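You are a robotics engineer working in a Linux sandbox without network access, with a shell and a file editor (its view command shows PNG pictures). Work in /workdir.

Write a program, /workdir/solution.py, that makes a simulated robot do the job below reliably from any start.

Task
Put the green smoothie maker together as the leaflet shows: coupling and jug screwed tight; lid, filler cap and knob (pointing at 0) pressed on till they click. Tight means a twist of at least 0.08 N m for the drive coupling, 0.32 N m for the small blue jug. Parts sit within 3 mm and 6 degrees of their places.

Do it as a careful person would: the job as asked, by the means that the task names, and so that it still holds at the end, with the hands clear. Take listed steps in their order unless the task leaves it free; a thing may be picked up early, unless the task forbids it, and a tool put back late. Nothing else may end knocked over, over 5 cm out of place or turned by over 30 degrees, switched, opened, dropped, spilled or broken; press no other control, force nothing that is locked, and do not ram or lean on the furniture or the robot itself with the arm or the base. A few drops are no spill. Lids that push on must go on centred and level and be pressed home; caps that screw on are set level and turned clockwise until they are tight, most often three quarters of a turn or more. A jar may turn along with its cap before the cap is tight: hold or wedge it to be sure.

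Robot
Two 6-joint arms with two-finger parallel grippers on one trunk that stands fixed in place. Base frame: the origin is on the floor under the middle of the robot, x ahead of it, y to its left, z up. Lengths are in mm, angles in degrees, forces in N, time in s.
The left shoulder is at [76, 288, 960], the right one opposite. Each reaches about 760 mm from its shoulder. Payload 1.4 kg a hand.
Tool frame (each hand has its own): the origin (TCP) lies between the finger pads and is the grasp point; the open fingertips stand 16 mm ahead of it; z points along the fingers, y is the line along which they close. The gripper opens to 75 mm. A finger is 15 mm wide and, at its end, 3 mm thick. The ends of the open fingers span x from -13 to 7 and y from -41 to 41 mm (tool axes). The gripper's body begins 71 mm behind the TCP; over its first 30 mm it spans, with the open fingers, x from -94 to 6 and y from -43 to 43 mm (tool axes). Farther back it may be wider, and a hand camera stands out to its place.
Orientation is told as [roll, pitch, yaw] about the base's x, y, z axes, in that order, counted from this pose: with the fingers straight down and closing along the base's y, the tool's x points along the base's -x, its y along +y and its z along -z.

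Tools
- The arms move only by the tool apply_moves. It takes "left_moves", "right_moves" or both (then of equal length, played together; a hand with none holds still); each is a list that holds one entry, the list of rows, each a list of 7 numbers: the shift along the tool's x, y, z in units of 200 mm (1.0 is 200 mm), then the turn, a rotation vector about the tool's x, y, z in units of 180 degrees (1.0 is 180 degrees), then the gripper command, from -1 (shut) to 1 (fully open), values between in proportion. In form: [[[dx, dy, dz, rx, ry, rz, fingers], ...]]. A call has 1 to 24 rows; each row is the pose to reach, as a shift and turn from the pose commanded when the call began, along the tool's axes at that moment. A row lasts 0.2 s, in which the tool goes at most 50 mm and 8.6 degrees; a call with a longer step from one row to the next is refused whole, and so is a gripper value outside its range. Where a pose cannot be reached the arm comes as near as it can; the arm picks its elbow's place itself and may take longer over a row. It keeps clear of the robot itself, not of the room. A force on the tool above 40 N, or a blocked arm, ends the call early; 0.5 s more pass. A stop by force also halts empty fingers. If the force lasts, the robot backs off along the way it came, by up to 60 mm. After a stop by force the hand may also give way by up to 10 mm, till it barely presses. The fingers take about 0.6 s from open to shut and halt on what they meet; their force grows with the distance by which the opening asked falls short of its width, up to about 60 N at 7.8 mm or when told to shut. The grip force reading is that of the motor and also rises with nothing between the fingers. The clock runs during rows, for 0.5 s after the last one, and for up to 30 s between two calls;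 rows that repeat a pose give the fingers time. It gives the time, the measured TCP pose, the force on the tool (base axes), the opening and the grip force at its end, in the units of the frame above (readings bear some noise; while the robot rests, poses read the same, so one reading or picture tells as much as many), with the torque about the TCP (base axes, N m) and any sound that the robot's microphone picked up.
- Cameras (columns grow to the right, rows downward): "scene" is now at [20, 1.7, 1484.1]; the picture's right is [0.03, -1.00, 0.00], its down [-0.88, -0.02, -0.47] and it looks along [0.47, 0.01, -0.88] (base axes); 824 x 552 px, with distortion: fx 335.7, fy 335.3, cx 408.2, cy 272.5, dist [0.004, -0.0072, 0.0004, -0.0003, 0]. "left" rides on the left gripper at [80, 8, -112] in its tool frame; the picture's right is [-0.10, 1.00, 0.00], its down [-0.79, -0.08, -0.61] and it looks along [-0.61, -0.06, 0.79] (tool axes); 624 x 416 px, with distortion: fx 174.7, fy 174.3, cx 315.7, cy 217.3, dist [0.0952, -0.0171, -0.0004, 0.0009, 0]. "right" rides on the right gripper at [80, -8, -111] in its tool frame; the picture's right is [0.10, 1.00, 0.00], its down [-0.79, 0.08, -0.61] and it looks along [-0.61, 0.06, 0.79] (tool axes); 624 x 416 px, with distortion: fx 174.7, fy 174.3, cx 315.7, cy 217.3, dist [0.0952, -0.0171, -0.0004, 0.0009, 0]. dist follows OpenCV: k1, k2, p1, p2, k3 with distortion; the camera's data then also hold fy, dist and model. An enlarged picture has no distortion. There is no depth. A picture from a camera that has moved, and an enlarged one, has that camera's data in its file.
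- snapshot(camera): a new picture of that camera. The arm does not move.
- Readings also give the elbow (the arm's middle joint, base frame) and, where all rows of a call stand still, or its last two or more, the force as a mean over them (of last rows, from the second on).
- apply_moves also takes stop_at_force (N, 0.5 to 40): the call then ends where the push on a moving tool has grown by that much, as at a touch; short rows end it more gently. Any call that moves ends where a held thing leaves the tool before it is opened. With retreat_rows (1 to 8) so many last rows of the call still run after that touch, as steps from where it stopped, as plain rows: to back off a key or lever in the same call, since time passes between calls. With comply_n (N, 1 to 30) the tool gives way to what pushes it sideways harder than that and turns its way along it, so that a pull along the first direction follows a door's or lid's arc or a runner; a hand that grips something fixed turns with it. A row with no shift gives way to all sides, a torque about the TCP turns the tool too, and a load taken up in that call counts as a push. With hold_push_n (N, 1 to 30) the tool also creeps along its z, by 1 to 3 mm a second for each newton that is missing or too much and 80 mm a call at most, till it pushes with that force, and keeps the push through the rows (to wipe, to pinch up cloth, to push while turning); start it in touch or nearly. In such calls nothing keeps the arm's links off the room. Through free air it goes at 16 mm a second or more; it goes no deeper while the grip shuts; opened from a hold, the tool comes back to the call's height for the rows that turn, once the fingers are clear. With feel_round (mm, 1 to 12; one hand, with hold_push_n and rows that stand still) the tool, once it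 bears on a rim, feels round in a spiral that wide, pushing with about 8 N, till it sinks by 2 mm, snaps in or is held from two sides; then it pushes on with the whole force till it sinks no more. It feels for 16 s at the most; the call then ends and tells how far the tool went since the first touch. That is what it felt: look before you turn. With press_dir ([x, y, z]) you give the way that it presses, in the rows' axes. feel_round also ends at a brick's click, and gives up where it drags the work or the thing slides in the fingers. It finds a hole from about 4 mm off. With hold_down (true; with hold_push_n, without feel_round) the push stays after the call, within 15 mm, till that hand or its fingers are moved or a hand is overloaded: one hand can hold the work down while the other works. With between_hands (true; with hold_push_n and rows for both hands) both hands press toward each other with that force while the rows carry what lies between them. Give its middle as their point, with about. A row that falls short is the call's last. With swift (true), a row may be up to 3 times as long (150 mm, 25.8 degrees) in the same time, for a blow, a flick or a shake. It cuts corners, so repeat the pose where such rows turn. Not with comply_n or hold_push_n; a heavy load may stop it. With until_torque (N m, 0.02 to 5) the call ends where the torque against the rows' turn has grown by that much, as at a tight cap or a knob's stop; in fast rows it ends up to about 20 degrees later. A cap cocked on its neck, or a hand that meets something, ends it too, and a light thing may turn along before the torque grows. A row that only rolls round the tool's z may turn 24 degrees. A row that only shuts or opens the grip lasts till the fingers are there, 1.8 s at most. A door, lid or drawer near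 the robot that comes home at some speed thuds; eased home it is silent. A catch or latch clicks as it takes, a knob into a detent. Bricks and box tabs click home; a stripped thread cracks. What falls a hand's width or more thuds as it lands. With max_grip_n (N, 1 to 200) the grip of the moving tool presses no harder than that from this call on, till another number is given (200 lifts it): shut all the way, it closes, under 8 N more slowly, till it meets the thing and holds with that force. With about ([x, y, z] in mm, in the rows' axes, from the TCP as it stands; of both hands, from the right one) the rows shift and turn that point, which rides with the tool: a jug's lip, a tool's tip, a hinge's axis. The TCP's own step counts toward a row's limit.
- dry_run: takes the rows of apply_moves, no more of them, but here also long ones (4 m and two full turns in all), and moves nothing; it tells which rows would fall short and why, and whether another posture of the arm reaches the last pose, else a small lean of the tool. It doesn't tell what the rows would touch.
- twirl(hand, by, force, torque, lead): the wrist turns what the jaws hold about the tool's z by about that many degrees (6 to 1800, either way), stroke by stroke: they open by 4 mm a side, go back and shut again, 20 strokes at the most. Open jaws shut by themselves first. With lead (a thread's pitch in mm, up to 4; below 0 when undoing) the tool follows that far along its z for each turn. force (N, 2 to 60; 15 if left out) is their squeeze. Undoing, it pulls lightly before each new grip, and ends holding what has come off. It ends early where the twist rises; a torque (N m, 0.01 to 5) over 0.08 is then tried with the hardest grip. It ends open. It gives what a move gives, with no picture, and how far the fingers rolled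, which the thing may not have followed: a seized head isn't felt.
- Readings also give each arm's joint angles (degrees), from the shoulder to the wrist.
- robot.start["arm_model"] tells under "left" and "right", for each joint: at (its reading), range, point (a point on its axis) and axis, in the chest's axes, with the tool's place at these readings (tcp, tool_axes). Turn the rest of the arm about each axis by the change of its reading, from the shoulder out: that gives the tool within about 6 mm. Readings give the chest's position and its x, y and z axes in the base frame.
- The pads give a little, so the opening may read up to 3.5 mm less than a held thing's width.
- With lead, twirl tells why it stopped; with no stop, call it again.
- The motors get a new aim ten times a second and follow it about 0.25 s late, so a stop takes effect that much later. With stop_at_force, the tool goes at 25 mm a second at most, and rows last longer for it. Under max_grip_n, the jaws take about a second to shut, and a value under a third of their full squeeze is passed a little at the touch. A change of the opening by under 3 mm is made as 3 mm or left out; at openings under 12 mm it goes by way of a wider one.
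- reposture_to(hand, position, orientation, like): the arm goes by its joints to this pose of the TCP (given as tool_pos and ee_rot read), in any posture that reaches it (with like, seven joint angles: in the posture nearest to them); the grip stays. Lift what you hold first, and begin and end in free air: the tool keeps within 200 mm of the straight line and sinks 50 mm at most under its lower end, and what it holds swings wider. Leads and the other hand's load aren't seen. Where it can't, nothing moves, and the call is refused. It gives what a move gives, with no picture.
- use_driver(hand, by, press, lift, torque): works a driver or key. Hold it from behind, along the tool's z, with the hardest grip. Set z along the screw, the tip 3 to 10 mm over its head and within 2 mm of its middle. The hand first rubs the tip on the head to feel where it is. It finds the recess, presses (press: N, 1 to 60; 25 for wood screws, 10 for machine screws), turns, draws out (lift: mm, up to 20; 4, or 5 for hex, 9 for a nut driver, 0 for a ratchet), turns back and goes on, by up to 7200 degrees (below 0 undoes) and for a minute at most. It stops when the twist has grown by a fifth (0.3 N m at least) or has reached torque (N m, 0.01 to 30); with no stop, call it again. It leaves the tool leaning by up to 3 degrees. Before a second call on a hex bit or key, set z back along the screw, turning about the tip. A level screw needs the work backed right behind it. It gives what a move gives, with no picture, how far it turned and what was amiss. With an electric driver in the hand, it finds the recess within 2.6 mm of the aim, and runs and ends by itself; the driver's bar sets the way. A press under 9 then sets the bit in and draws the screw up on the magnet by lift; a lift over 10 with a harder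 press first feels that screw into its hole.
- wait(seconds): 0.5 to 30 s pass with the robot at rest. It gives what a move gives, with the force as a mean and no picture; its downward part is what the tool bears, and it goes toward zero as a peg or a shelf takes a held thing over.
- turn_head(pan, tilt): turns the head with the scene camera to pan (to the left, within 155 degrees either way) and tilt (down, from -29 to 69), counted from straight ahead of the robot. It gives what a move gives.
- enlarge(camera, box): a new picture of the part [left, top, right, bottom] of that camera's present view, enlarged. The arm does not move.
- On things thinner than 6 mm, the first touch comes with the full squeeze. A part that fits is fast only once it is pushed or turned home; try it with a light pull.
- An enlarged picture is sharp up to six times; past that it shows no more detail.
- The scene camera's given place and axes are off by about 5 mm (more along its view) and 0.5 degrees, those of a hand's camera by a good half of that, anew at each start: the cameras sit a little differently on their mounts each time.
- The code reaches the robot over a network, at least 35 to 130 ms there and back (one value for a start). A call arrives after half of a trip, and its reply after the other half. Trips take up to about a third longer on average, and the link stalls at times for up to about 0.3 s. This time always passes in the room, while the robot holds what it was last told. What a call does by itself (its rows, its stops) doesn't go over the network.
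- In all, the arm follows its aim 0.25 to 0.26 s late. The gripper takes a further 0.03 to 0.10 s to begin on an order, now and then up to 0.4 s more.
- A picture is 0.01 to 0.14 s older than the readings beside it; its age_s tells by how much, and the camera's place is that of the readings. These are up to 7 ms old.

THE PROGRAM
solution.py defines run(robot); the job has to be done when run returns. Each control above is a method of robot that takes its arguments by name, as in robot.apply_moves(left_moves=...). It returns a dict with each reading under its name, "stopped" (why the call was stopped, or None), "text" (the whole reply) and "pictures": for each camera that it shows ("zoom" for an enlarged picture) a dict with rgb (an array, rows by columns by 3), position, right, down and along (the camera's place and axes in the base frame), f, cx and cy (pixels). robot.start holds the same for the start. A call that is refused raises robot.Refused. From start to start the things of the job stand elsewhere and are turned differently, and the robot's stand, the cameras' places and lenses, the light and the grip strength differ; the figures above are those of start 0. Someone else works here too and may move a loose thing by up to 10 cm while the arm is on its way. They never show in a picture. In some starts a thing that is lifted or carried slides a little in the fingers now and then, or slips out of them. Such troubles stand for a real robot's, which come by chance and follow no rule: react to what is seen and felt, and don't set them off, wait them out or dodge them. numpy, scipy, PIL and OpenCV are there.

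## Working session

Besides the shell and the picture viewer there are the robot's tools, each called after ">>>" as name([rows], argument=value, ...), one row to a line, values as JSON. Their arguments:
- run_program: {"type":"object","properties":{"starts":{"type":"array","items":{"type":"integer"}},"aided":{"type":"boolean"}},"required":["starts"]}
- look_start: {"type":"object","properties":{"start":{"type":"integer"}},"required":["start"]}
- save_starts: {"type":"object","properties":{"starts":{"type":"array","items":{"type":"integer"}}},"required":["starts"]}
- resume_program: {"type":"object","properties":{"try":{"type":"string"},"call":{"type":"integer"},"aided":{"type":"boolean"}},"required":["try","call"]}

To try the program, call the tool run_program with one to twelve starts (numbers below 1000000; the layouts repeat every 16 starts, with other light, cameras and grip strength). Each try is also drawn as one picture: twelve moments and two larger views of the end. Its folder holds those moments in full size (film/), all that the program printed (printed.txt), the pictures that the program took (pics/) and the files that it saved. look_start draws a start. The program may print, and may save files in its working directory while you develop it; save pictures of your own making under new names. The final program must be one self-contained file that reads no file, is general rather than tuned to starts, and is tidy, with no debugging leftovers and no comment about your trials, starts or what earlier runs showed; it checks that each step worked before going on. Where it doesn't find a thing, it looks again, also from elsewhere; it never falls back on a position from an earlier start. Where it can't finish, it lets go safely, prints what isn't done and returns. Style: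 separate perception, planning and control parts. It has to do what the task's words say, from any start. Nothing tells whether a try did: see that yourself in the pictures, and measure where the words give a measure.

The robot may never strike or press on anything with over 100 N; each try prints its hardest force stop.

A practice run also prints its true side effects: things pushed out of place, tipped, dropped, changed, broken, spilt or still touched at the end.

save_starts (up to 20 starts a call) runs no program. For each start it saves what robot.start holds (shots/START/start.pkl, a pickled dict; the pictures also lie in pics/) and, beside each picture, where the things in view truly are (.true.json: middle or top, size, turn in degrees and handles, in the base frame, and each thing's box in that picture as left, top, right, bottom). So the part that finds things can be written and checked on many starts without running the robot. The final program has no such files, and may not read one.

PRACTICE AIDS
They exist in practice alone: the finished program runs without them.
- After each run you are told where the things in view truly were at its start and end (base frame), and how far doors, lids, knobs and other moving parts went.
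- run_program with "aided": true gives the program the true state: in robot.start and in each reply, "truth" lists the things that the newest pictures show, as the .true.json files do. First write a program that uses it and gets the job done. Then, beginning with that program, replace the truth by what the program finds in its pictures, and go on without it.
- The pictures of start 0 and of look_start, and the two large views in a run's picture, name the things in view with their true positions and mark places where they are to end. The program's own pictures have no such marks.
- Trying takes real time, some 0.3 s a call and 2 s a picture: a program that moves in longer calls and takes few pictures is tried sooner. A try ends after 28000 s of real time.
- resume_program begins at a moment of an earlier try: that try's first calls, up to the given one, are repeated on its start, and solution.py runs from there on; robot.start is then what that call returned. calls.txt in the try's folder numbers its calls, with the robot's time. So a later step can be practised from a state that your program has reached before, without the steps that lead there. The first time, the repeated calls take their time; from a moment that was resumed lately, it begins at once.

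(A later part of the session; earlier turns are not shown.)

```bash
cd /workdir; cat src/g_plan.py
```

```text
# =============================================================================
# Planning: clearance, grasps and routes
# =============================================================================

# What each thing fills: tubes (inner radius, outer radius, bottom, top) and boxes (low corner, high corner).
BULK = {
    "base": ([(0, 63, 0, 55), (0, 57, 55, 82), (0, 50, 82, COLLAR_FLOOR), (COLLAR_IN, COLLAR_OUT, 90, COLLAR_TOP)],
             [((40, -43, 0), (134.5, 43, 34.5))]),
    "knob": ([(0, 16, 0, 18)], []),
    "coupling": ([(0, 15, 0, 12)], []),
    "foot": ([(0, 35, 0, FOOT_FLOOR), (31, 35, 0, 32)], [((-45, -7, 0), (45, 7, 10))]),
    "ring": ([(23, 30, 0, 4)], []),
    "jug": ([(0, 44, 0, 35), (42, 50, 35, 95), (49, 53, 95, 125), (52, 55, 125, 150)], [((48, -7, 46), (99, 7, 138))]),
    "lid": ([(0, 58, 0, 15), (18, 26, 0, 30)], []),
    "cap": ([(0, 22, 0, 28)], []),
    "robot": ([], [((-100, -450, 793), (PLATE_FRONT, 450, PLATE_TOP)),
                   ((0, 240, 850), (120, 360, 990)), ((0, -360, 850), (120, -240, 990))]),
    "table": ([], [((-2000, -2000, 0), (2000, 2000, TRAY))]),
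}
HAND_BODY = np.array([(x, y, -88, 19) for x in (-78, -44, -10) for y in (-32, 0, 32)] + [(-44, 0, z, 38) for z in (-125, -165, -205)])
SIGHT_LINE = np.linspace((16, 0, -15, 8), (72, 0, -100, 3), 6)


def top_of(name):
    return max(tube[3] for tube in BULK[name][0])


def clearance(spheres, things):
    """The least gap between spheres (..., n, 4) and the named things at their poses."""
    points, least = spheres[..., :3], np.inf
    for name, pose in things.items():
        local = pose.inv @ points
        flat = np.stack([np.hypot(local[..., 0], local[..., 1]), local[..., 2]], axis=-1)
        tubes, boxes = BULK[name]
        spans = [(flat, (r0 or -r1, z0), (r1, z1)) for r0, r1, z0, z1 in tubes] + [(local, *box) for box in boxes]
        for where, low, high in spans:
            outside = np.maximum(np.subtract(low, where), where - high)
            gap = np.linalg.norm(np.maximum(outside, 0), axis=-1) + np.minimum(outside.max(axis=-1), 0)
            least = np.minimum(least, (gap - spheres[..., 3]).min(axis=-1))
    return least


def hand_spheres(opening, side, tip_allowance=0.0):
    """Spheres (x, y, z, radius) that cover the hand, in the tool's frame."""
    spheres = []
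    for back in (0, 7, 15, 24, 35, 48, 63, 80):
        radius = -tip_allowance * max(0, 1 - back / 30)
        for x in np.linspace(-7 - 0.9 * back, 7, 2 + back // 14):
            for y in (opening / 2, opening / 2 + min(3 + 0.36 * back, 26)):
                spheres += [(x, y, 16 - back, radius), (x, -y, 16 - back, radius)]
    return np.array([*spheres, *HAND_BODY, (84, 8 * side, -117, 24), (45, 0, -130, 16)], float)


def part_spheres(name, held):
    """Points on the outside of a held part, in the tool's frame."""
    tubes, boxes = BULK[name]
    points = [r * heading(a) + z * UP for _, r, *ends in tubes for z in ends for a in range(0, 360, 30)]
    points += [corner for box in boxes for edge in box_edges(*box) for corner in edge]
    return np.hstack([held @ np.array(points), np.zeros((len(points), 1))])


def placed(spheres, poses):
    return np.array([np.hstack([pose @ spheres[:, :3], spheres[:, 3:]]) for pose in poses])


def room(spheres, poses, things):
    """The clearance of the hand's spheres at each pose."""
    return clearance(placed(spheres, poses), things)


class Grip:
    """How a part is taken, with the fingertips at that height: across its middle, or by its wall.

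    The wall has that radius. Beyond the greatest lean the camera no longer sees the part's seat.
    """

    def __init__(self, opening, height, weight=0.0, wall=0.0, force=200, greatest_lean=90):
        self.opening, self.height, self.weight = opening, height, weight
        self.wall, self.force, self.greatest_lean = wall, force, greatest_lean

    def pose(self, part, yaw, lean, side=0, tip=0.0):
        """The tool's pose at a part, which may lie askew or is to be tipped with its far side down."""
        height = self.height + 0.2 * max(0, lean - 50)
        axes, across = tool_axes(yaw, lean), side * self.wall * heading(yaw + 90)
        toe = axes @ [7 if lean >= 0 else -7, 0, 16]
        pose = Pose(part @ (height * UP) + across - (axes @ [1, 0, 9]) * [1, 1, 0] - toe[2] * UP, axes)
        if part.tilt > 4.5:
            pose = pose.turned(rot_vector(rot_between(UP, part.R[:, 2])), part @ (height * UP))
        return pose.turned(side * tip * heading(yaw), part.p - across) if tip else pose


GRIPS = {
    "base": Grip(32, COLLAR_FLOOR + 1, wall=40.4),
    "knob": Grip(44, 3),
    "coupling": Grip(46, 1.5),
    "foot": Grip(24, 22, weight=1.0, wall=33),
    "ring": Grip(16, -3, wall=26.25, force=15),
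    "jug": Grip(40, 131, weight=2.0, wall=54, greatest_lean=40),
    "lid": Grip(72, 17.5, weight=0.6),
    "cap": Grip(62, 10.5),
}
YAWS = np.arange(-180, 180, 5)
LEANS = np.arange(-45, 75, 5)


def awkwardness(lean):
    """The more the tool leans, the lower its camera gets."""
    return max(0, lean - 25) ** 2 / 400


class Planner:
    """Chooses grasps and routes for one arm."""

    def __init__(self, calibration):
        self.calibration, self.side = calibration, calibration.side

    @property
    def linkage(self):
        return self.calibration.linkage

    def margin(self, pose):
        """How far the joints stay from their limits at a pose; below zero it is out of reach."""
        joints = self.linkage.inverse(pose) - self.calibration.offsets
        return min(np.min(joints - JOINT_LOW), np.min(JOINT_HIGH - joints))

    def within_reach(self, pose):
        joints = self.linkage.inverse(pose, JOINT_LOW[ELBOW] + 3) - self.calibration.offsets
        return np.clip(joints, JOINT_LOW + 3, JOINT_HIGH - 3) + self.calibration.offsets

    def merits(self, name, part, lean, side, things, rise=35.0, tip=0.0):
        """How good each of YAWS is for holding the part at that pose, with the camera seeing it; below zero it will not do."""
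        poses = [GRIPS[name].pose(part, yaw, lean, side, tip) for yaw in YAWS]
        reach = np.array([min(self.margin(pose) - 5, self.margin(pose.raised(rise)) - 1) for pose in poses])
        merit = np.minimum(reach / 15, 1)
        near = np.flatnonzero(reach > 0)
        if len(near):
            spheres = placed(hand_spheres(GRIPS[name].opening, self.side, 9), [poses[i] for i in near])
            gap = (np.minimum(clearance(spheres, things), clearance(spheres + [0, 0, 40, 0], {"robot": Pose()})) - 3) / 8
            merit[near] = np.minimum(merit[near], gap) * 0.6 + 0.4 * merit[near] * (gap > 0)
            if part.p[2] < TRAY + 50:
                screens = {other: pose for other, pose in things.items() if other not in (name, "table")}
                merit[near] *= np.where(room(SIGHT_LINE, [poses[i] for i in near], screens) > 0, 1, 0.2)
        straight = np.cos(np.radians(YAWS - bearing(part.p - self.linkage.root)))
        return np.where(merit > 0, merit + 0.1 * (1 + straight) + 0.15 * np.cos(np.radians(2 * lean - 30)), -1.0)

    def table(self, name, part, things, leans=LEANS, **options):
        sides = (-1, 1) if GRIPS[name].wall else (0,)
        return {(lean, side): self.merits(name, part, lean, side, things, **options) for lean in leans for side in sides}

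    def route(self, start, end, spheres, things):
        """Poses from start to end by way of the joints, raised as far as it takes to stay clear."""
        wanted = min(18.0, *room(spheres, [start, end], things)) - 1
        best, widest = None, -np.inf
        for level in np.arange(min(start.p[2], end.p[2]), 1130, 25):
            stations = [self.linkage.inverse(start)]
            stations += [self.within_reach(pose.raised(level - pose.p[2])) for pose in (start, end) if level > pose.p[2]]
            stations.append(self.linkage.inverse(end))
            path = [self.linkage.forward(joints) for a, b in zip(stations, stations[1:])
                    for joints in np.linspace(a, b, int(np.abs(b - a).max() / 4) + 2)[1:]]
            gap = room(spheres, path, things).min()
            if gap > widest + 0.5:
                best, widest = path, gap
            if gap >= wanted:
                break
        return best

    def vantage(self, point, swing, lean, back, up, things):
        """A pose within easy reach from which the hand's camera sees a point below the fingers."""
        yaw = bearing(point - self.linkage.root) + swing
        for extra in range(0, 50, 5):
            for rise in (0, 40, 80):
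                pose = Pose(point + (up + rise) * UP - (back + extra) * heading(yaw), tool_axes(yaw, lean + extra))
                if self.margin(pose) > 10 and room(hand_spheres(75, self.side), [pose], things)[0] > 25:
                    return pose
        return None

    def pickings(self, name, scene):
        """The merits of the grasps in which a loose part can be taken, within its lanes."""
        free = [np.abs(wrap(YAWS - toward, 180)) <= spread for toward, spread in scene.lanes.get(name, ())]
        return narrowed(self.table(name, scene.things[name], scene.around()), lambda lean: np.all(free, axis=0))

    def seatings(self, name, scene):
        """The merits of the grasps in which a part can be set on its seat with the camera watching."""
        puts = self.table(name, scene.seat(name), scene.around(name), rise=25, tip=SEATS[name].tip)
        least = min([lean for (lean, _), put in puts.items() if put.max() > 0.3], default=90)
        return narrowed(puts, lambda lean: outlook(name, scene) & (lean <= max(least, GRIPS[name].greatest_lean)))

    def transfer(self, name, scene):
        """The grasp (yaw, lean, side) that suits both a part's place and its seat, and the part's turn on the seat; or None."""
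        part, puts, period = scene.things[name], self.seatings(name, scene), SEATS[name].period
        if max(put.max() for put in puts.values()) < 0:
            raise Trouble(f"the seat of the {name} is out of reach")
        scores, grasps = common_grasps(self.pickings(name, scene), puts)
        turns = wrap(part.yaw - scene.seat(name).yaw + YAWS)
        scores[np.abs(misfit(turns, period)) > 2.6] = -np.inf
        best = scores.argmax()
        log('plan', name, scores[best], grasps[best], turns[best])  # dev
        return (grasps[best], turns[best] - misfit(turns[best], period)) if scores[best] > -4 else None

    def stopover(self, name, scene):
        """A grasp and a free place on the worktop, with the right turn, for a part that can't go straight to its seat."""
        part, picks, seatings = scene.things[name], self.pickings(name, scene), self.seatings(name, scene)
        may_stay = scene.on_worktop(name) and not scene.lanes.get(name)
        spots = [np.append(part.p[:2], TRAY)] * may_stay + list(free_spots(name, scene))
        spots = [spot for spot in spots if spot[0] > 230 + SHAPES[name].radius and np.hypot(*(spot - self.linkage.root)[:2]) < 570]
        turns = part.yaw - scene.seat(name).yaw + YAWS[:, None] + YAWS
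        choices = []
        while spots and len(choices) < 5:
            spot = min(spots, key=lambda spot: np.linalg.norm(spot - part.p))
            spots = [other for other in spots if np.linalg.norm(other - spot) > 15 + SHAPES[name].radius / 2]
            puts = self.table(name, upright(spot), scene.around(name))
            there, grasps = common_grasps(picks, puts, least=0.1)
            onward = minimum_filter1d(common_grasps(puts, seatings, least=0.15)[0], 5, mode="wrap")
            scores = (there[:, None] + onward - 0.1 * np.abs(misfit(turns, SEATS[name].period))).max(axis=1)
            best = scores.argmax()
            log('plan stop', name, spot, scores[best], grasps[best], YAWS[best])  # dev
            if np.isfinite(scores[best]):
                choices.append((scores[best] - 0.05 * len(choices), grasps[best], upright(spot, part.yaw + YAWS[best])))
        if not choices:
            raise Trouble(f"the {name} and its seat are not both within reach")
        return max(choices, key=lambda choice: choice[0])[1:]

    def stroke(self, name, scene, angle):
        """The grasp from which a seated part can be turned farthest toward that angle."""
        part = scene.things[name]
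        starts = self.table(name, part, scene.around(), LEANS[::2], rise=20)
        ways = self.table(name, part, scene.around(name), LEANS[::2], rise=10)
        best = (-np.inf,)
        for key, start in starts.items():
            turn = np.minimum(free_turn(ways[key], int(np.sign(angle)) or 1), abs(angle))
            end = ways[key][(np.arange(len(YAWS)) + (np.sign(angle) * turn / 5).astype(int)) % len(YAWS)]
            score = (turn + 25 * (start + end)) * np.where(outlook(name, scene), 1, 0.2) - 40 * awkwardness(key[0])
            score[start <= 0] = -np.inf
            best = max(best, (score.max(), (YAWS[score.argmax()], *key)))
        log('stroke plan', name, best)  # dev
        if not np.isfinite(best[0]):
            raise Trouble(f"the {name} is out of reach")
        return best[1]

    def tuck(self, name, scene, toward):
        """The grasp that has the fingers at that side of a part on its seat."""
        scores = {(lean, side): np.where(merits > 0, merits - awkwardness(lean) + 4 * side * np.sin(np.radians(toward - YAWS)), 0)
                  for (lean, side), merits in self.seatings(name, scene).items()}
        key = max(scores, key=lambda key: scores[key].max())
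        return (YAWS[scores[key].argmax()], *key)

    def drag(self, name, scene, change):
        """The grasp on the collar or the foot by which the base can be slid as asked, and that change; None if there is none."""
        base, part = scene.things["base"], scene.things[name]
        there = {other: change @ pose if other in scene.mounted else pose for other, pose in scene.around().items()}
        starts, ends = self.table(name, part, scene.around()), self.table(name, change @ part, there)
        off_slot = (np.abs(wrap(YAWS - base.yaw, 180)) > 27) | (name != "base")
        scores = {key: np.minimum(starts[key], np.roll(ends[key], -round(change.yaw / 5))) * off_slot for key in starts}
        key = max(scores, key=lambda key: scores[key].max())
        return ((YAWS[scores[key].argmax()], *key), change) if scores[key].max() > 0 else None

    def free_way(self, name, scene, grasp, angle):
        """How far toward that angle the hand can turn a seated part that it holds at that yaw, lean and side."""
        yaw, lean, side = grasp
        merits = self.merits(name, scene.seat(name), lean, side, scene.around(name), rise=10)
        free = free_turn(merits, int(np.sign(angle)) or 1)[np.argmin(np.abs(wrap(YAWS - yaw)))]
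        return np.sign(angle) * min(free, abs(angle))


def outlook(name, scene):
    """For each of YAWS, whether the camera has a good view of a part's seat."""
    toward, spread = SEATS[name].sector
    return np.abs(wrap(YAWS + 180 - scene.seat(name).yaw - toward)) <= spread


def narrowed(table, allowed):
    """A table of merits with only the yaws that are allowed at each lean, unless no good grasp is left then."""
    kept = {key: np.where(allowed(key[0]), merits, -1.0) for key, merits in table.items()}
    return kept if max(merits.max() for merits in kept.values()) > 0.3 else table


def misfit(turn, period):
    """By how much a part's turn on its seat is off the nearest one that fits."""
    return wrap(turn, period) if period else 0 * turn


def common_grasps(picks, puts, least=0.0):
    """For each of YAWS as the hand's turn on the way: the score of the best grasp that has merit in both tables, and that grasp."""
    keys = sorted(picks.keys() & puts.keys())
    ends = (np.arange(len(YAWS))[:, None] + YAWS // 5) % len(YAWS)
    scores = []
    for key in keys:
        pick, put = picks[key][:, None], puts[key][ends]
        both = np.minimum(pick, put)
        scores.append(np.where(both > least, both + 0.1 * (pick + put) - awkwardness(key[0]), -np.inf))
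    scores = np.vstack(scores)
    return scores.max(axis=0), [(YAWS[row % len(YAWS)], *keys[row // len(YAWS)]) for row in scores.argmax(axis=0)]


def free_turn(merits, way):
    """For each of YAWS, by how many degrees the hand can go on turning that way."""
    free = [np.roll(merits, -way * k) > 0.2 for k in range(1, 25)]
    return 5 * np.cumprod(free, axis=0).sum(axis=0)


def free_spots(name, scene):
    """Places between those where things have stood that are level and leave room for a part."""
    hull = cv2.convexHull(np.float32(scene.places)[:, :2].copy())
    spots = np.array([spot for spot in WORKTOP[::4, ::4].reshape(-1, 3) if cv2.pointPolygonTest(hull, tuple(spot[:2]), False) > 0])
    stand, width = BULK[name][0][0][1], np.abs(part_spheres(name, Pose())[:, :2]).max()
    disc = np.vstack([circle(radius, int(radius)) for radius in np.arange(4, max(stand + 8, 35), 5)])
    spheres = np.hstack([spots + top_of(name) / 2 * UP, np.full((len(spots), 1), width + 12)])
    return spots[scene.worktop.plain(spots[:, None] + disc).all(axis=1) & (clearance(spheres[:, None], scene.around(name, "table")) > 0)]


def handier_place(scene):
    """Where the base should be slid over the bare table so that both arms reach it well; None if it may stay."""
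    base = scene.things["base"]
    left, right = Linkage(1).root, Linkage(-1).root
    wrists = SHAFT + 100 * np.array([heading(angle) for angle in (-74, 0, 74)])

    def stretch(pose):
        knob = np.linalg.norm((pose @ wrists - left)[:, :2], axis=1).min() + 45
        return max(500, knob * ("knob" not in scene.mounted), *(np.hypot(*(pose.p - root)[:2]) for root in (left, right)))

    def cost(pose):
        distance, turn = base.gap(pose)
        return stretch(pose) + 0.1 * distance + 0.4 * turn

    if stretch(base) < 545:
        return None
    outline = [(x, y, 0) for x in range(50, 147, 4) for y in (-44, 44)] + [(146, y, 0) for y in range(-44, 45, 4)]
    outline = np.vstack([circle(62, 90), outline])
    places = [upright(base.p + distance * heading(direction), base.yaw + turn) for direction in range(100, 261, 4)
              for distance in range(8, 230, 4) for turn in (0, -10, 10, -25, 25)]
    for place in sorted(places, key=cost):
        if cost(place) > cost(base) - 15:
            return None
        if all(scene.worktop.bare(base.toward(place, share) @ outline).all() for share in np.linspace(1, 0.1, 19)):
            return place
    return None
```

```bash
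cd /workdir; cat src/h_control.py src/j_job.py
```

```text
# =============================================================================
# Control
# =============================================================================


def tool_reading(reply, name):
    roll, pitch, yaw = reply[name + "_ee_rot"]
    return Pose(reply[name + "_tool_pos"], rot_z(yaw) @ rot([0, pitch, 0]) @ rot([roll, 0, 0]) @ TOOL_DOWN)


def between(start, end, step, turn):
    """Poses along the straight way from start (left out) to end."""
    distance, angle = start.gap(end)
    count = max(1, int(np.ceil(max(distance / step, angle / turn) - 1e-6)))
    return [start.toward(end, k / count) for k in range(1, count + 1)]


def pushing(pose, point, force, twist=0.0):
    """The load about the TCP that pushes down through a point and twists clockwise."""
    return np.concatenate([-force * UP, np.cross(point - pose.p, -force * UP) / 1000 - twist * UP])


def zoom_box(picture, local, radii):
    """The 3:2 box of a camera's plain picture that shows spheres given in the camera's frame."""
    height, width = picture["rgb"].shape[:2]
    depth = np.maximum(local[:, 2:], 20.0)
    flat = np.clip(local[:, :2] / depth, -1.8, 1.8)
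    square = np.sum(flat ** 2, axis=1, keepdims=True)
    k1, k2 = picture["dist"][:2]
    pixels = flat * (1 + k1 * square + k2 * square ** 2) * picture["f"] + [picture["cx"], picture["cy"]]
    spans = np.reshape(radii, (-1, 1)) * picture["f"] * np.sqrt(1 + square) / depth
    low, high = np.maximum((pixels - spans).min(axis=0), 0), np.minimum((pixels + spans).max(axis=0), [width, height])
    half = np.clip(np.max((high - low) / [3, 2]), height / 12, height / 2 - 1) * np.array([1.5, 1])
    middle = np.clip((low + high) / 2, half, [width, height] - half)
    return [int(v) for v in (*(middle - half), *(middle + half))]


class Head:
    """Looks at the table with the scene camera."""

    def __init__(self, robot):
        self.robot, self.lens = robot, None

    def glance(self):
        self.robot.turn_head(pan=0, tilt=57)
        self.lens = self.robot.snapshot(camera="scene")["pictures"]["scene"]
        return self.look(WORKTOP[::10, ::10].reshape(-1, 3), 25)

    def look(self, points, radii):
        box = zoom_box(self.lens, camera_pose(self.lens).inv @ np.atleast_2d(points), radii)
        return View(self.robot.enlarge(camera="scene", box=box)["pictures"]["zoom"])


class Arm:
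    """Moves one hand to true poses, through soft joints that have friction, and looks with its camera."""

    STIFFNESS = np.array([80.0, 80.0, 80.0, 10.0, 10.0, 10.0])
    SAG = np.array([0.0, 0.0, -0.25, 0.2, 0.0, 0.0])
    FRICTION = np.array([0.38, 0.72, 0.55, 0.3, 0.3, 0.3])
    SWING_PLAY = 0.16

    def __init__(self, robot, name):
        self.robot, self.name = robot, name
        self.side = 1 if name == "left" else -1
        self.linkage = Linkage(self.side)
        self.clicks, self.emptied, self.adrift = 0, False, False
        self.ways, self.load, self.burden = None, np.zeros(6), (np.zeros(3), 0.0)
        self.command = tool_reading(robot.start, name)
        self.joints = self.linkage.inverse(self.command)
        self.read(robot.start)
        self.opening = self.width
        self.lens = robot.start["pictures"][name]
        self.mount = Pose((80, 8 * self.side, -111.5), self.reading.R.T @ camera_pose(self.lens).R)
        self.skew = (self.reading @ self.mount).p - camera_pose(self.lens).p
        self.calibration = Calibration(self.side, self.mount)

    def read(self, reply):
        self.reply = reply
        self.follow(tool_reading(reply, self.name))
        self.width = reply[self.name + "_grip_width"]
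        self.force, self.torque = np.array(reply[self.name + "_wrist_force"]), np.array(reply[self.name + "_torque"])
        self.emptied |= "left the tool" in (reply.get("stopped") or "")
        self.clicks += any(word in line for line in reply["text"].lower().splitlines() if "heard" in line
                           for word in ("snap", "click"))

    def follow(self, reading):
        """Notes the joints for a reading of the tool. The swing has play: it stays put until its motor has crossed the gap."""
        joints = self.linkage.inverse(reading)
        motor = joints[SWING]
        lead = self.linkage.inverse(self.command)[SWING] - motor
        swing = self.joints[SWING] if abs(lead) < 0.2 else motor - lead
        joints[SWING] = np.clip(swing, motor - self.SWING_PLAY, motor + self.SWING_PLAY)
        self.reading, self.joints = reading, joints

    @property
    def pose(self):
        return self.calibration.tool(self.joints)

    def glance(self):
        return View(self.robot.snapshot(camera=self.name)["pictures"][self.name], self.calibration.camera(self.joints))

    def look(self, points, radii):
        """An enlarged picture of what lies within the radii of the points, taken at rest."""
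        for _ in range(3):
            local = self.calibration.camera(self.joints).inv @ np.atleast_2d(points)
            picture = self.robot.enlarge(camera=self.name, box=zoom_box(self.lens, local, radii))["pictures"]["zoom"]
            before = self.reading
            self.follow(camera_pose(picture).shifted(self.skew) @ self.mount.inv)
            if before.gap(self.reading)[0] < 1.2:
                break
            self.send([self.command])
        view = View(picture, self.calibration.camera(self.joints))
        view.joints = self.joints
        return view

    def send(self, commands, **options):
        """Runs commanded poses as rows. Where the arm falls short of one, it goes on from where it has got to."""
        rows = []
        for command in commands:
            rows += between(rows[-1] if rows else self.command, command, 49.0, 8.4)
        steps = [self.command.inv @ row for row in rows[:24]]
        grip = float(np.clip(self.opening / 37.5 - 1, -1, 1))
        moves = [[[*map(float, step.p / 200), *map(float, rot_vector(step.R) / 180), grip] for step in steps]]
        reply = self.robot.apply_moves(**{self.name + "_moves": moves}, **options)
        self.command = rows[len(steps) - 1]
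        self.read(reply)
        if reply.get("stopped") or "out of reach" in reply["text"] or self.adrift:
            self.anchor()
        if reply.get("stopped"):
            raise (Trouble if self.emptied else Blocked)(reply["stopped"].split(";")[0])
        if rows[24:]:
            self.send(rows[24:], **options)

    def anchor(self):
        """Makes the pose that was last read the commanded one, which is not known exactly after a stop or a shortfall."""
        self.command, self.load, self.ways, self.adrift = tool_reading(self.reply, self.name), np.zeros(6), None, True
        position, orientation, angles = (self.reply[self.name + key] for key in ("_tool_pos", "_ee_rot", "_joint angles"))
        with suppress(self.robot.Refused):
            self.read(self.robot.reposture_to(hand=self.name, position=position, orientation=orientation, like=angles))
            self.adrift = False

    def rest(self):
        self.send([self.command] * 3)

    def strain(self, joints, load):
        """How far the joints' aims must lead for the hand to exert a force (N) and a torque about the TCP (N m)."""
        jacobian = self.linkage.jacobian(joints, self.linkage.forward(joints).p)
        return np.degrees(jacobian.T @ (load * [1e-3, 1e-3, 1e-3, 1, 1, 1]) / self.STIFFNESS)

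    def bear_weight(self, point=(0, 0, 0), weight=0.0):
        self.burden = (point, weight)

    def carrying(self, pose):
        """The load that bears the burden: a weight at a point in the hand."""
        return pushing(pose, pose @ self.burden[0], -self.burden[1])

    def aims(self, poses, load):
        """Commands that lead each joint by its friction and its share of the load, to pass through the poses."""
        joints, offsets, band = self.joints, self.calibration.offsets, self.FRICTION
        lead = self.linkage.inverse(self.command) - joints - self.SAG - self.strain(joints, self.load)
        lead = np.clip(lead, -band, band)
        commands = []
        for count, pose in enumerate(poses, 1):
            target = self.calibration.linkage.inverse(pose, JOINT_LOW[ELBOW] - 3 + offsets[ELBOW]) - offsets
            way, travel = np.sign(target - joints), np.abs(target - joints)
            lead += np.minimum(travel / (0.2 * band), 1) ** 2 * way * np.maximum(band - way * lead, 0)
            share = self.load + (load - self.load) * min(1, count / min(len(poses), 6))
            commands.append(self.linkage.forward(target + lead + self.SAG + self.strain(target, share)))
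            joints = target
        return commands

    def move(self, *poses, step=35.0, turn=6.5, load=None):
        """Moves along straight ways through the poses, exerting a load."""
        load = (np.zeros(6) if load is None else np.array(load, float)) + self.carrying(poses[-1])
        path = [self.pose]
        for pose in poses:
            path += between(path[-1], pose, step, turn)
        path += path[-1:] * (int(np.linalg.norm(load - self.load) / 4) + 2 - len(path))
        commands = self.aims(path[1:], load)
        self.load, self.ways = load, None
        self.send(commands)

    def relax(self):
        """Takes the joints' aims back to where they bear the burden and nothing else."""
        self.load, self.ways = self.carrying(self.pose), None
        self.send([self.linkage.forward(self.joints + self.SAG + self.strain(self.joints, self.load))])

    def rates(self, point):
        """How a point in the hand shifts (x, y, z) and turns about the upright for a degree of each joint."""
        jacobian = self.calibration.linkage.jacobian(self.joints + self.calibration.offsets, point)
        return np.vstack([np.radians(jacobian[:3]), jacobian[5]])

    def change_for(self, point, step):
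        """The turns of shoulder and wrist that shift a point in the hand by a small step (x, y, z and maybe a turn)."""
        change, moving = np.zeros(6), [SHOULDER, PITCH, YAW, ROLL][:len(step)]
        change[moving] = np.linalg.solve(self.rates(point)[:len(step), moving], step)
        return change

    def nudge(self, change, rows=1):
        """Turns some joints by small angles while the others stay put in their friction."""
        if self.ways is None:
            aim = self.joints + self.SAG + self.strain(self.joints, self.load)
        else:
            aim = self.linkage.inverse(self.command) - self.ways * self.FRICTION
        self.ways = np.sign(change) * (np.abs(change) > 0.02)
        self.send([self.linkage.forward(aim + self.ways * self.FRICTION + change * row / rows) for row in range(1, rows + 1)])

    def settle(self, place):
        """Nudges the TCP to a place nearby."""
        for _ in range(5):
            if np.linalg.norm(place - self.pose.p) < 1.2:
                break
            self.nudge(0.85 * self.change_for(self.pose.p, place - self.pose.p))
        self.relax()

    def dip(self, point, depth):
        """Lowers a point in the hand by the shoulder alone, by that depth or until it rests on something."""
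        local, rate, asked = self.pose.inv @ point, -self.rates(point)[2, SHOULDER], 0.0
        while True:
            gone = point[2] - (self.pose @ local)[2]
            if gone > depth - 0.7 or asked - gone > 0.8 * rate:
                break
            step = np.clip(depth - gone, 2.0, 6.0 if asked - gone < 0.3 * rate else 2.0)
            self.nudge(np.eye(6)[SHOULDER] * step / rate, int(step / 2))
            asked += step
        self.ways = None

    def set_opening(self, opening, **options):
        self.opening, self.emptied = opening, False
        self.send([self.command], **options)


# =============================================================================
# The job
# =============================================================================


class Job:
    """The leaflet's steps in their order; each is checked, and tried again after a fresh look if it fails."""

    ATTEMPTS = 8

    def __init__(self, robot):
        self.scene, self.head = Scene(), Head(robot)
        self.hands = [Hand(robot, name, self.scene) for name in ("left", "right")]
        self.mishaps = (Trouble, robot.Refused)
        self.up_to_date = False
        self.threaded = set()

    def run(self):
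        steps = {"knob": self.fit_knob, "coupling": self.screw_on, "foot": self.set_in, "ring": self.fit_ring,
                 "jug": self.screw_on, "lid": self.press_on, "cap": self.press_on}
        to_do = list(steps)
        for name, step in steps.items():
            if self.attempt(step, name):
                to_do.remove(name)
                log('DONE', name)  # dev
            elif name not in self.scene.fastened:
                break
        self.free_hands()
        print("Not done: " + ", ".join(to_do) if to_do else "The smoothie maker is put together.")

    def attempt(self, step, name):
        """Carries out a step, clearing up and looking round after each mishap; tells whether it worked."""
        for count in range(1, self.ATTEMPTS + 1):
            try:
                if not self.up_to_date:
                    self.look_round()
                if name not in self.scene.things or count % 3 == 0 and self.scene.on_worktop(name):
                    self.search(name)
                step(name)
                return True
            except self.mishaps as trouble:
                print(f"{name}: {trouble}")
                log('TROUBLE', name, trouble)  # dev
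                self.free_hands()
                self.up_to_date = False
        return False

    def free_hands(self):
        for hand in self.hands:
            for action in (hand.put_back, hand.put_back, hand.release, hand.release, hand.park, hand.park, hand.arm.anchor):
                try:
                    action()
                except self.mishaps as trouble:
                    print(f"{hand.arm.name} hand: {trouble}")
                    log('TROUBLE free', trouble)  # dev

    def use(self, hand):
        """Makes a hand the one at work and parks the other."""
        self.hands.sort(key=lambda other: other is not hand)
        self.hands[1].park()
        return hand

    def hand_for(self, name):
        """The hand at work, unless the other one is clearly nearer to a thing."""
        distances = [np.linalg.norm(hand.arm.linkage.root - self.scene.things[name].p) for hand in self.hands]
        return self.use(self.hands[int(distances[1] < distances[0] - 50 and self.hands[0].part is None)])

    def look_round(self):
        """Finds the things, brings the base within easy reach and has both hands learn where they truly are."""
        for hand in self.hands:
            hand.park()
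        seen = survey(self.head, self.scene)
        if "base" not in self.scene.things:
            self.search("base")
        place = handier_place(self.scene) if "base" in seen and "jug" not in self.scene.mounted else None
        if place:
            hand = self.hand_for("base")
            if not hand.calibrated:
                hand.calibrate()
            hand.pull(place)
            hand.calibrate(Hand.VANTAGES[2:4])
        for hand in self.hands[::-1]:
            if not hand.calibrated:
                self.use(hand).calibrate()
        self.up_to_date = True

    def search(self, name):
        """Looks for a thing with the hands' cameras: on the side where it was last, on the other, and on its seat."""
        hands = sorted(self.hands, key=lambda hand: -hand.arm.side * self.scene.sides.get(name, 1))
        if any(self.use(hand).search(name) for hand in hands) or name in self.scene.things:
            return
        if name not in self.scene.sides:
            raise Trouble(f"the {name} can't be found")
        self.scene.mount(name)
        self.check(self.hand_for(name), name, highest=8)

    # ---- the steps ----

    def bring(self, name):
        """Takes a part to its seat, unless it is there already, and gives the hand that is to go on with it.

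        A part that can't go straight there is first set down on the way.
        """
        for _ in range(3):
            hand = self.hand_for(name)
            if name in self.scene.mounted:
                return hand
            turn = hand.take(name, lambda: hand.planner.transfer(name, self.scene))
            if turn is not None:
                hand.set_in(turn)
                return hand
            self.look_round()
            hand = self.hand_for(name)
            hand.put_down(hand.take(name, lambda: hand.planner.stopover(name, self.scene)))
        raise Trouble(f"the {name} can't be brought to its seat")

    def check(self, hand, name, highest=2.5):
        """Lets go of a part and makes sure that it is on its seat; if it is not, it counts as loose again."""
        was_held, host_seen, last = hand.part is not None, False, None
        if was_held:
            hand.let_go()
        for seen, found in hand.examine(name, was_held):
            if found and np.linalg.norm(found.p[:2]) < 4 and -4 < found.p[2] < highest and found.tilt < 4:
                self.scene.things[name] = self.scene.seat(name) @ found
                return found
            host_seen, last = host_seen or seen, found or last
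        if host_seen and name not in self.scene.fastened | self.threaded:
            self.scene.unmount(name, last)
        raise Trouble(f"the {name} does not sit right")

    def set_in(self, name):
        self.check(self.bring(name), name)

    def fit_ring(self, name):
        ring = self.scene.things[name]
        if name not in self.scene.mounted and ring.gap(self.scene.seat(name))[0] < 25:
            if ring.tilt > 4:
                self.hand_for(name).tuck_in(name)
            self.scene.mount(name)
        self.set_in(name)

    def fit_knob(self, name):
        hand = self.bring(name)
        for _ in range(6):
            fast = name in self.scene.fastened
            if fast or hand.part is None:
                askew = self.check(hand, name, highest=2.5 if fast else 8).yaw
                if fast and abs(askew) < 4.5:
                    return
                hand.take_hold(name, -askew)
            hand.check_hold()
            askew = hand.gauge(SEATS[name].pose, keyed=True)[3]
            if abs(askew) < 1.5 and not fast:
                self.press_home(hand, name)
            elif abs(askew + hand.twist(-askew)) > 1:
                hand.let_go()
        if hand.part is None and name not in self.scene.fastened:
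            self.scene.mounted.remove(name)
        raise Trouble("the knob does not point at 0")

    def press_home(self, hand, name):
        """Presses a part until it clicks; one that three firm presses leave at its full depth has clicked unheard."""
        for _ in range(3):
            hand.take_hold(name, 0)
            hand.press()
            if name in self.scene.fastened:
                return
            height = self.check(hand, name, highest=8).p[2]
        if height > 1.5:
            raise Trouble(f"the {name} does not click")
        self.scene.fastened.add(name)

    def press_on(self, name):
        hand = self.bring(name)
        if name not in self.scene.fastened:
            self.press_home(hand, name)
        self.check(hand, name)

    def screw_on(self, name):
        """Turns a part until it stops. It is tight if it stops again at once in a new grip, since fingers may also jam."""
        hand, stop = self.bring(name), np.inf
        if name not in self.threaded:
            self.check(hand, name, highest=8)
        for _ in range(20):
            if name in self.scene.fastened:
                return self.check(hand, name, highest=4)
            if hand.part:
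                hand.let_go()
            hand.take_hold(name, -120)
            self.threaded.add(name)
            before, stop = stop, hand.screw()
            if np.isfinite(before) and stop < 23:
                self.scene.fastened.add(name)
        raise Trouble(f"the {name} does not get tight")


def run(robot):
    Job(robot).run()
```

```bash
cd /workdir; cat src/i_hand.py
```

```text
# =============================================================================
# Control: what a hand does with the things
# =============================================================================

# A thread is near its end where it resists with the first torque (N m), and at its stop where it resists with the second.
# Both lie well above what is asked, as the joints' friction is in them.
THREADS = {"coupling": (0.22, 0.36), "jug": (0.45, 0.8)}


class Hand:
    """Takes, carries, sets in, turns and presses parts with one arm, checking by its camera."""

    VANTAGES = ((0, 35, 70, 95), (0, 15, 120, 110), (40, 30, 40, 75), (-40, 30, 40, 75), (0, 55, 0, 80))
    LOOKOUTS = ((285, 190, 935, -10), (360, 340, 960, 5), (420, 90, 1000, 10), (520, 300, 980, 25))

    def __init__(self, robot, name, scene):
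        self.arm, self.scene = Arm(robot, name), scene
        self.planner = Planner(self.arm.calibration)
        self.mount_known = self.calibrated = False
        self.part = self.home = self.grasp = None

    @property
    def part_pose(self):
        return self.arm.pose @ self.scene.held[self.part]

    @property
    def spheres(self):
        spheres = hand_spheres(max(self.arm.opening, self.arm.width), self.arm.side)
        return np.vstack([spheres, part_spheres(self.part, self.scene.held[self.part])]) if self.part else spheres

    def travel(self, pose):
        self.arm.move(*self.planner.route(self.arm.pose, pose, self.spheres, self.scene.around()), pose)

    def park(self):
        pose = Pose([230, 430 * self.arm.side, 1000], tool_axes(0, 0))
        if self.arm.pose.gap(pose)[0] > 30:
            self.travel(pose)

    # ---- looking ----

    def inspect(self, name, *spheres, **options):
        return self.scene.inspect(self.arm, name, *spheres, **options)

    def locate(self, name, **options):
        """Finds a thing anew; the coupling on its shaft is found by the collar round it."""
        if name != "coupling" or name not in self.scene.mounted:
            return self.inspect(name, **options)
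        self.inspect(*COLLAR, **options)
        return self.scene.things[name]

    def calibrate(self, vantages=VANTAGES):
        """Looks at the fingers and, from several sides, at the base to learn where the hand truly is."""
        calibration = self.arm.calibration
        calibration.add_landmark(self.scene.things["base"])
        self.arm.opening, hits, misses = 75, 0, 0
        for vantage in vantages:
            pose = self.planner.vantage(self.scene.things["base"] @ (COLLAR_TOP * UP), *vantage, self.scene.around())
            if pose is None:
                continue
            self.travel(pose)
            if not self.mount_known:
                self.mount_known = calibration.fit_mount(self.arm.look(self.arm.pose.p, 48), self.arm.width)
            rough = len(calibration.sightings) < 2
            view, fit = self.scene.sight(self.arm, "base", reach=40 if rough else 16 if hits else 25, tilt=5 if rough else 3)
            if fit.quality > 0.75:
                calibration.note(view, fit)
                self.scene.update("base", calibration.landmark())
            hits, misses = hits + (fit.quality > 0.75), misses + (fit.quality <= 0.75)
            if misses > 1:
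                break
        self.calibrated = len(calibration.sightings) > 2
        if misses > 1 or not (hits and self.calibrated):
            raise Trouble("the base is not where it was")

    def search(self, name):
        """Looks for a thing on the worktop from several places; tells whether it was found."""
        known = {other: pose for other, pose in self.scene.around(name).items() if other in SHAPES}
        self.arm.opening = 75
        for x, y, z, lean in self.LOOKOUTS:
            lookout = Pose([x, y * self.arm.side, z], tool_axes(0, lean))
            if self.planner.margin(lookout) > 3 and room(self.spheres, [lookout], self.scene.around())[0] > 20:
                self.travel(lookout)
                pose = find(self.arm, self.arm.glance(), name, self.scene.shape(name, whole=True), known)
                if pose:
                    self.scene.discover(name, pose, lanes(self.arm, name, pose))
                    return True
        return False

    def examine(self, name, where_it_is):
        """Looks at a part on its seat, first from where the hand is if so asked, then from two sides.

        For each look it gives whether the host was seen and the part's pose as seen from the seat, or None.
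        """
        shape, watch = SHAPES[name], SEATS[name].watch
        for swing in (None, 0, 35)[not where_it_is:]:
            if swing is not None:
                pose = self.planner.vantage(self.scene.seat(name) @ (shape.height * UP), swing, 25, 30 + 1.5 * shape.radius,
                                            45 + 0.1 * shape.height, self.scene.around())
                if pose is None:
                    continue
                self.arm.opening = 75
                self.travel(pose)
            _, host = self.scene.sight(self.arm, *watch, reach=10 if swing is None else 22)
            if host.quality >= 0.7:
                self.scene.update(watch[0], host.pose)
            _, fit = self.scene.sight(self.arm, name, reach=6 if swing is None else 10, tilt=4)
            found = self.scene.seat(name).inv @ fit.pose if fit.quality >= self.scene.SURE else None
            log('examine', name, fp(found), self.arm.robot.tinfo(name), self.arm.robot.tinfo('base'))  # dev
            yield host.quality >= 0.7, found

    # ---- taking and letting go ----

    def approach(self, name, grasp):
        """Brings the open hand over a thing and looks; tells whether it lies as it was thought to."""
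        grip, expected = GRIPS[name], self.scene.things[name]
        self.arm.opening = grip.opening
        pose = grip.pose(expected, *grasp).raised(top_of(name) - grip.height + 14)
        self.travel(pose if name in self.scene.mounted and name != "base" else pose @ Pose((0, 0, -18)))
        try:
            found = self.locate(name, reach=25, tilt=max(2.0, expected.tilt))
        except Trouble:
            self.scene.lose(name)
            raise
        return expected.gap(found)[0] < 12 and (name not in MARKED or abs(wrap(expected.yaw - found.yaw)) < 6)

    def seize(self, name, plan):
        """Grips a thing. plan gives a grasp and an aim, or None; the aim is handed on, or None if there was no plan."""
        for _ in range(3):
            choice = plan()
            if choice is None:
                return None
            if self.approach(name, choice[0]):
                break
        self.grip(name, choice[0])
        return choice[1]

    def grip(self, name, grasp):
        """Lowers the open fingers round a thing that they are over and shuts them."""
        grip, tilt = GRIPS[name], 1.5 + (self.scene.things[name].tilt > 3) * 2.5
        hover = grip.pose(self.scene.things[name], *grasp).raised(top_of(name) - grip.height + 6)
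        if hover.gap(self.arm.pose)[0] > 10:
            self.arm.move(hover)
            self.locate(name, tilt=tilt)
        pose = grip.pose(self.scene.things[name], *grasp)
        if self.planner.margin(pose) < -1:
            raise Trouble(f"the {name} is out of reach")
        self.arm.move(pose.raised(3), step=7)
        self.arm.settle(pose.p)
        high = self.arm.pose.p[2] - pose.p[2]
        if name == "ring" and high > 2:
            # The inner finger stands on one of the rails that the ring lies on.
            log('rail', self.arm.pose.p - pose.p)  # dev
            pose = pose.shifted(3.5 * grasp[2] * heading(grasp[0] + 90))
            self.arm.settle(pose.raised(high + 0.5).p)
            self.arm.settle(pose.p)
        log('reach', name, self.arm.pose.p - pose.p)  # dev
        if self.arm.pose.gap(pose)[0] > 6:
            raise Trouble(f"the fingers do not get down to the {name}")
        self.arm.set_opening(0, max_grip_n=grip.force)
        if self.arm.width < 20 and not grip.wall:
            self.scene.lose(name)
            raise Trouble(f"the fingers have missed the {name}")
        self.home = self.locate(name, tilt=2 * tilt)
        self.part, self.grasp = name, grasp
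        self.scene.held[name] = self.arm.pose.inv @ self.home

    def take(self, name, plan):
        """Lifts a loose part as planned, see seize."""
        aim = self.seize(name, plan)
        if aim is not None:
            self.arm.bear_weight(self.scene.held[name] @ (top_of(name) / 2 * UP), GRIPS[name].weight)
            self.arm.move(self.arm.pose.raised(25), step=10)
            self.check_hold()
        return aim

    def check_hold(self):
        """Finds where the part sits in the fingers; it may have slid in them or out of them."""
        for reach, tilt in ((8, 3), (16, 10)):
            _, fit = self.scene.sight(self.arm, self.part, reach=reach, tilt=tilt)
            if fit.quality >= self.scene.SURE:
                self.scene.held[self.part] = self.arm.pose.inv @ fit.pose
                return
        raise Trouble(f"the {self.part} has slipped")

    def lower(self):
        """Lets the held part down until it rests."""
        self.arm.dip(self.part_pose.p, 18)
        self.arm.bear_weight()

    def put_down(self, place):
        pose = place @ self.scene.held[self.part].inv
        self.travel(pose.raised(20))
        self.arm.move(pose.raised(3), step=6)
        self.lower()
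        self.scene.things[self.part] = place
        if place is not self.home:
            self.scene.lanes[self.part] = []
        self.let_go()

    def let_go(self, sweep=None):
        """Opens the fingers and draws them up off the part, after sweeping over it by that way if one is given."""
        name, grip = self.part, GRIPS[self.part]
        self.scene.things[name] = upright(self.scene.things[name].p, self.part_pose.yaw)
        self.forget_part()
        self.arm.relax()
        self.arm.set_opening(grip.opening)
        if sweep is not None:
            self.arm.move(self.arm.pose.shifted(sweep), step=3)
        self.arm.move(self.arm.pose.raised(top_of(name) - grip.height + 12), step=10)

    def forget_part(self):
        del self.scene.held[self.part]
        self.part = None
        self.arm.bear_weight()

    def put_back(self):
        """Sets a loose part down where it came from; one that has caught on its seat stays there."""
        if self.part is None or self.part in self.scene.mounted:
            return
        if self.arm.emptied:
            self.scene.dropped(self.part, self.part_pose)
            return self.forget_part()
        start = self.arm.pose
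        self.arm.move(start.raised(16), step=5)
        if self.arm.pose.p[2] - start.p[2] < 7 and self.planner.margin(start.raised(16)) > 0:
            self.arm.move(start, step=5)
            self.scene.things[self.part] = self.part_pose
            self.scene.mounted.append(self.part)
        else:
            self.put_down(self.home)

    def release(self):
        """Opens the hand, whatever state it is in, and lifts it clear."""
        if self.part:
            return self.let_go()
        if self.arm.opening == 0:
            self.arm.set_opening(max(24, self.arm.width + 14))
        if room(self.spheres, [self.arm.pose], self.scene.around())[0] < 3:
            self.arm.move(self.arm.pose.raised(25), step=10)

    def pull(self, place):
        """Slides the base over the table to that pose by its collar, or by the foot that stands in the collar."""
        name = "foot" if "foot" in self.scene.mounted else "base"
        change = place @ self.scene.things["base"].inv
        if self.seize(name, lambda: self.planner.drag(name, self.scene, change)) is not None:
            base = self.scene.things["base"]
            self.arm.move(change @ self.arm.pose, load=[*9 * unit(place.p - base.p), 0, 0, 0], step=10, turn=3)
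            self.scene.update("base", upright(base.p + (self.part_pose.p - self.home.p) * [1, 1, 0],
                                              base.yaw + wrap(self.part_pose.yaw - self.home.yaw)))
            self.let_go()

    # ---- setting in ----

    def gauge(self, seat, keyed=False):
        """How far the held part is from its seat (x, y, z, yaw), by a picture of the host."""
        spec = SEATS[self.part]
        self.inspect(*spec.watch, reach=6)
        seat, part = self.scene.things[spec.host] @ seat, self.part_pose
        report(self, seat, 'gauge')  # dev
        return np.append(part.p - seat.p, wrap(part.yaw - seat.yaw) * keyed)

    def set_in(self, turn):
        """Carries the held part over its seat and steers it in."""
        name, spec = self.part, SEATS[self.part]
        seat = spec.pose @ upright((0, 0, 0), turn)
        far = unit(self.scene.held[name].inv.p * [-1, -1, 0])
        if spec.tip:
            seat = seat @ Pose().turned(spec.tip * np.cross(UP, far), SHAPES[name].radius * far).shifted(-1.5 * far)

        def over(rise):
            return (self.scene.things[spec.host] @ seat).raised(spec.entry + rise) @ self.scene.held[name].inv

        clear = max(22.0, TABLE + COLLAR_TOP + 16 - self.scene.seat(name).p[2] - spec.entry)
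        for rise in (clear, 22, 22):
            self.travel(over(rise))
            self.inspect(*spec.watch, reach=20)
            self.check_hold()
            if self.planner.margin(over(8)) < -1:
                raise Trouble(f"the seat of the {name} is out of reach")
            if self.arm.pose.gap(over(22))[0] < 12:
                break
        self.arm.move(over(8), step=8)
        self.steer(seat)
        if spec.tip:
            inward = self.part_pose.R @ far * [1, 1, 0]
            self.arm.nudge(self.arm.change_for(self.part_pose.p, 3 * inward), 2)
            self.arm.dip(self.part_pose.p, self.gauge(seat)[2] - 4.5)
        else:
            self.lower()
        self.scene.mount(name, turn)
        self.grasp = (bearing(self.arm.pose.R[:, 1]) - 90, *self.grasp[1:])
        if spec.tip:
            self.let_go(sweep=10 * inward)

    def steer(self, seat):
        """Lines the part up over its seat and lowers it until it has entered, aiming a little differently after each miss."""
        spec = SEATS[self.part]
        for count in range(14):
            if self.gauge(seat)[2] < spec.entry - 1.5:
                return
            aside = 0.55 * spec.play * np.sqrt(count) * heading(180 + 137.5 * count) * [1.3, 0.8, 0]
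            aside = rot_z(bearing(self.arm.pose.R[:, 1]) - 90) @ aside
            mouth = (self.scene.things[spec.host] @ seat @ upright((0, 0, 0), 1.2 * np.sin(2 * count))).shifted(spec.entry * UP + aside)
            self.line_up(mouth, spec)
            self.arm.dip(self.part_pose.p, self.part_pose.p[2] - mouth.p[2] + 3.5)
            self.check_hold()
        raise Trouble(f"the {self.part} does not go in")

    def line_up(self, mouth, spec):
        """Hovers with the held part and sets the wrist so that the shoulder alone will take it to the mouth of its seat."""
        for _ in range(12):
            part = self.part_pose
            askew = wrap(mouth.yaw - part.yaw) * bool(spec.period)
            step = [*(mouth.p - part.p), askew][:3 + (abs(askew) > 0.7)]
            change, rates = self.arm.change_for(part.p, step), self.arm.rates(part.p)
            high = -change[SHOULDER] * rates[2, SHOULDER]
            wrong = np.linalg.norm(change * rates[:2], axis=0) > spec.play / 2
            wrong[ROLL], wrong[SHOULDER] = len(step) > 3, high > 7
            log('line', np.round(change * np.linalg.norm(rates[:2], axis=0), 2)[3:], 'high %.1f' % high, wrong[1:] * 1)  # dev
            if not wrong.any() or step[2] > 1.5:
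                break
            wrong[SHOULDER] |= high < 1.5
            change[SHOULDER] = (3.5 - high) / rates[2, SHOULDER]
            self.arm.nudge(0.8 * change * wrong)

    def tuck_in(self, name):
        """Pushes a ring that hangs on the rim of its seat against the other side, from within, so that it drops in."""
        low = unit(self.scene.things[name].R[:, 2] * [1, 1, 0])
        offset = (self.scene.things[name].p - self.scene.seat(name).p) * [1, 1, 0]
        grasp, fingers = self.planner.tuck(name, self.scene, bearing(low)), Grip(0, 0)
        self.arm.opening = GRIPS[name].opening
        self.travel(fingers.pose(self.scene.seat(name), *grasp).raised(40))
        self.inspect(*SEATS[name].watch, reach=20)
        self.arm.set_opening(0, max_grip_n=GRIPS[name].force)
        middle = fingers.pose(self.scene.seat(name), *grasp)
        within = middle.shifted(offset + 6 * low).raised(5)
        self.arm.move(within, step=8)
        self.arm.settle(within.p)
        self.arm.dip(self.arm.pose.p, 12)
        floor = middle.raised(self.arm.pose.p[2] - middle.p[2])
        log('tuck', grasp, low, offset, self.arm.pose.p - middle.p, self.arm.robot.tinfo(name))  # dev
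        self.arm.move(floor.shifted(23 * low), step=3, load=[*(2 * low - 1.5 * UP), 0, 0, 0])
        log('tuck end', self.arm.pose.p - middle.p, self.arm.robot.tinfo(name))  # dev
        self.arm.move(floor.shifted(10 * low).raised(3), floor.raised(35), step=7)

    # ---- fastening ----

    def take_hold(self, name, angle):
        """Grips a part on its seat, unless it is in the hand, so that it can be turned toward that angle."""
        if self.part is None:
            self.seize(name, lambda: (self.planner.stroke(name, self.scene, angle), angle))

    def leaning(self, pose, force):
        """The load that leans on the held part, through its axis as far as the grip allows."""
        axis = (pose @ self.scene.held[self.part]).p
        return pushing(pose, axis + (pose.p - axis) * (0.5 if GRIPS[self.part].wall else 0.0), force)

    def press(self):
        """Presses the held part harder and harder until it clicks."""
        heard, rest = self.arm.clicks, self.arm.pose
        with suppress(Blocked):
            for force in range(8, 50, 4):
                self.arm.move(self.arm.pose.raised(-1), load=self.leaning(self.arm.pose, force))
                log('press', force, fp(self.part_pose), self.arm.robot.tinfo(self.part), self.arm.robot.tinfo('base'))  # dev
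                if self.arm.clicks > heard or self.arm.force[2] > 34:
                    break
        if self.arm.clicks > heard:
            self.scene.fastened.add(self.part)
        self.arm.move(rest)

    def twist(self, angle):
        """Turns the held part on its seat as far toward that angle as the arm can; tells how far that is."""
        free = abs(self.planner.free_way(self.part, self.scene, self.grasp, angle)) + 3
        angle = np.clip(angle, -free, free)
        self.turn_about(self.arm.pose, self.part_pose.p, 0, angle, 1.0)
        self.grasp = (self.grasp[0] + angle, *self.grasp[1:])
        return angle

    def turn_about(self, start, axis, begin, end, push):
        poses = [start.turned(a * UP, axis) for a in np.linspace(begin, end, int(abs(end - begin) / 3) + 2)[1:]]
        self.arm.move(*poses, load=self.leaning(poses[-1], push))

    def resistance(self, axis):
        """The torque (N m) against a clockwise turn about an upright axis."""
        return self.arm.torque[2] + np.cross(self.arm.pose.p - axis, self.arm.force)[2] / 1000

    def screw(self):
        """Turns the held part clockwise for one stroke; gives the angle at which it stopped, or infinity if it ran free.

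        Where the fingers or the base give way first, a firm resistance over four steps counts as a stop too.
        """
        start, axis, (firm, hard) = self.arm.pose, self.part_pose.p, THREADS[self.part]
        stroke = -self.planner.free_way(self.part, self.scene, self.grasp, -120)
        turned, torque, resisted = 0.0, firm, 0
        while turned < stroke:
            step = min(stroke - turned, 3.0 if torque > 0.7 * firm else 8.0)
            self.turn_about(start, axis, -turned, -turned - step, 2.0)
            turned, torque = turned + step, self.resistance(axis)
            if torque > hard:
                self.arm.rest()
                torque = self.resistance(axis)
            resisted = resisted + 1 if torque > firm else max(0, resisted - 1)
            log('turn %.0f' % turned, 'hand %.1f' % rot_vector(self.arm.pose.R @ start.R.T)[2], 'T %.2f' % torque, resisted, self.part_pose.p - axis, self.arm.robot.tinfo(self.part)[-30:], 'base %.0f' % self.arm.robot.true('base').yaw if self.arm.robot.true('base') else '')  # dev
            if torque > hard or resisted == 4:
                return turned
        return np.inf
```

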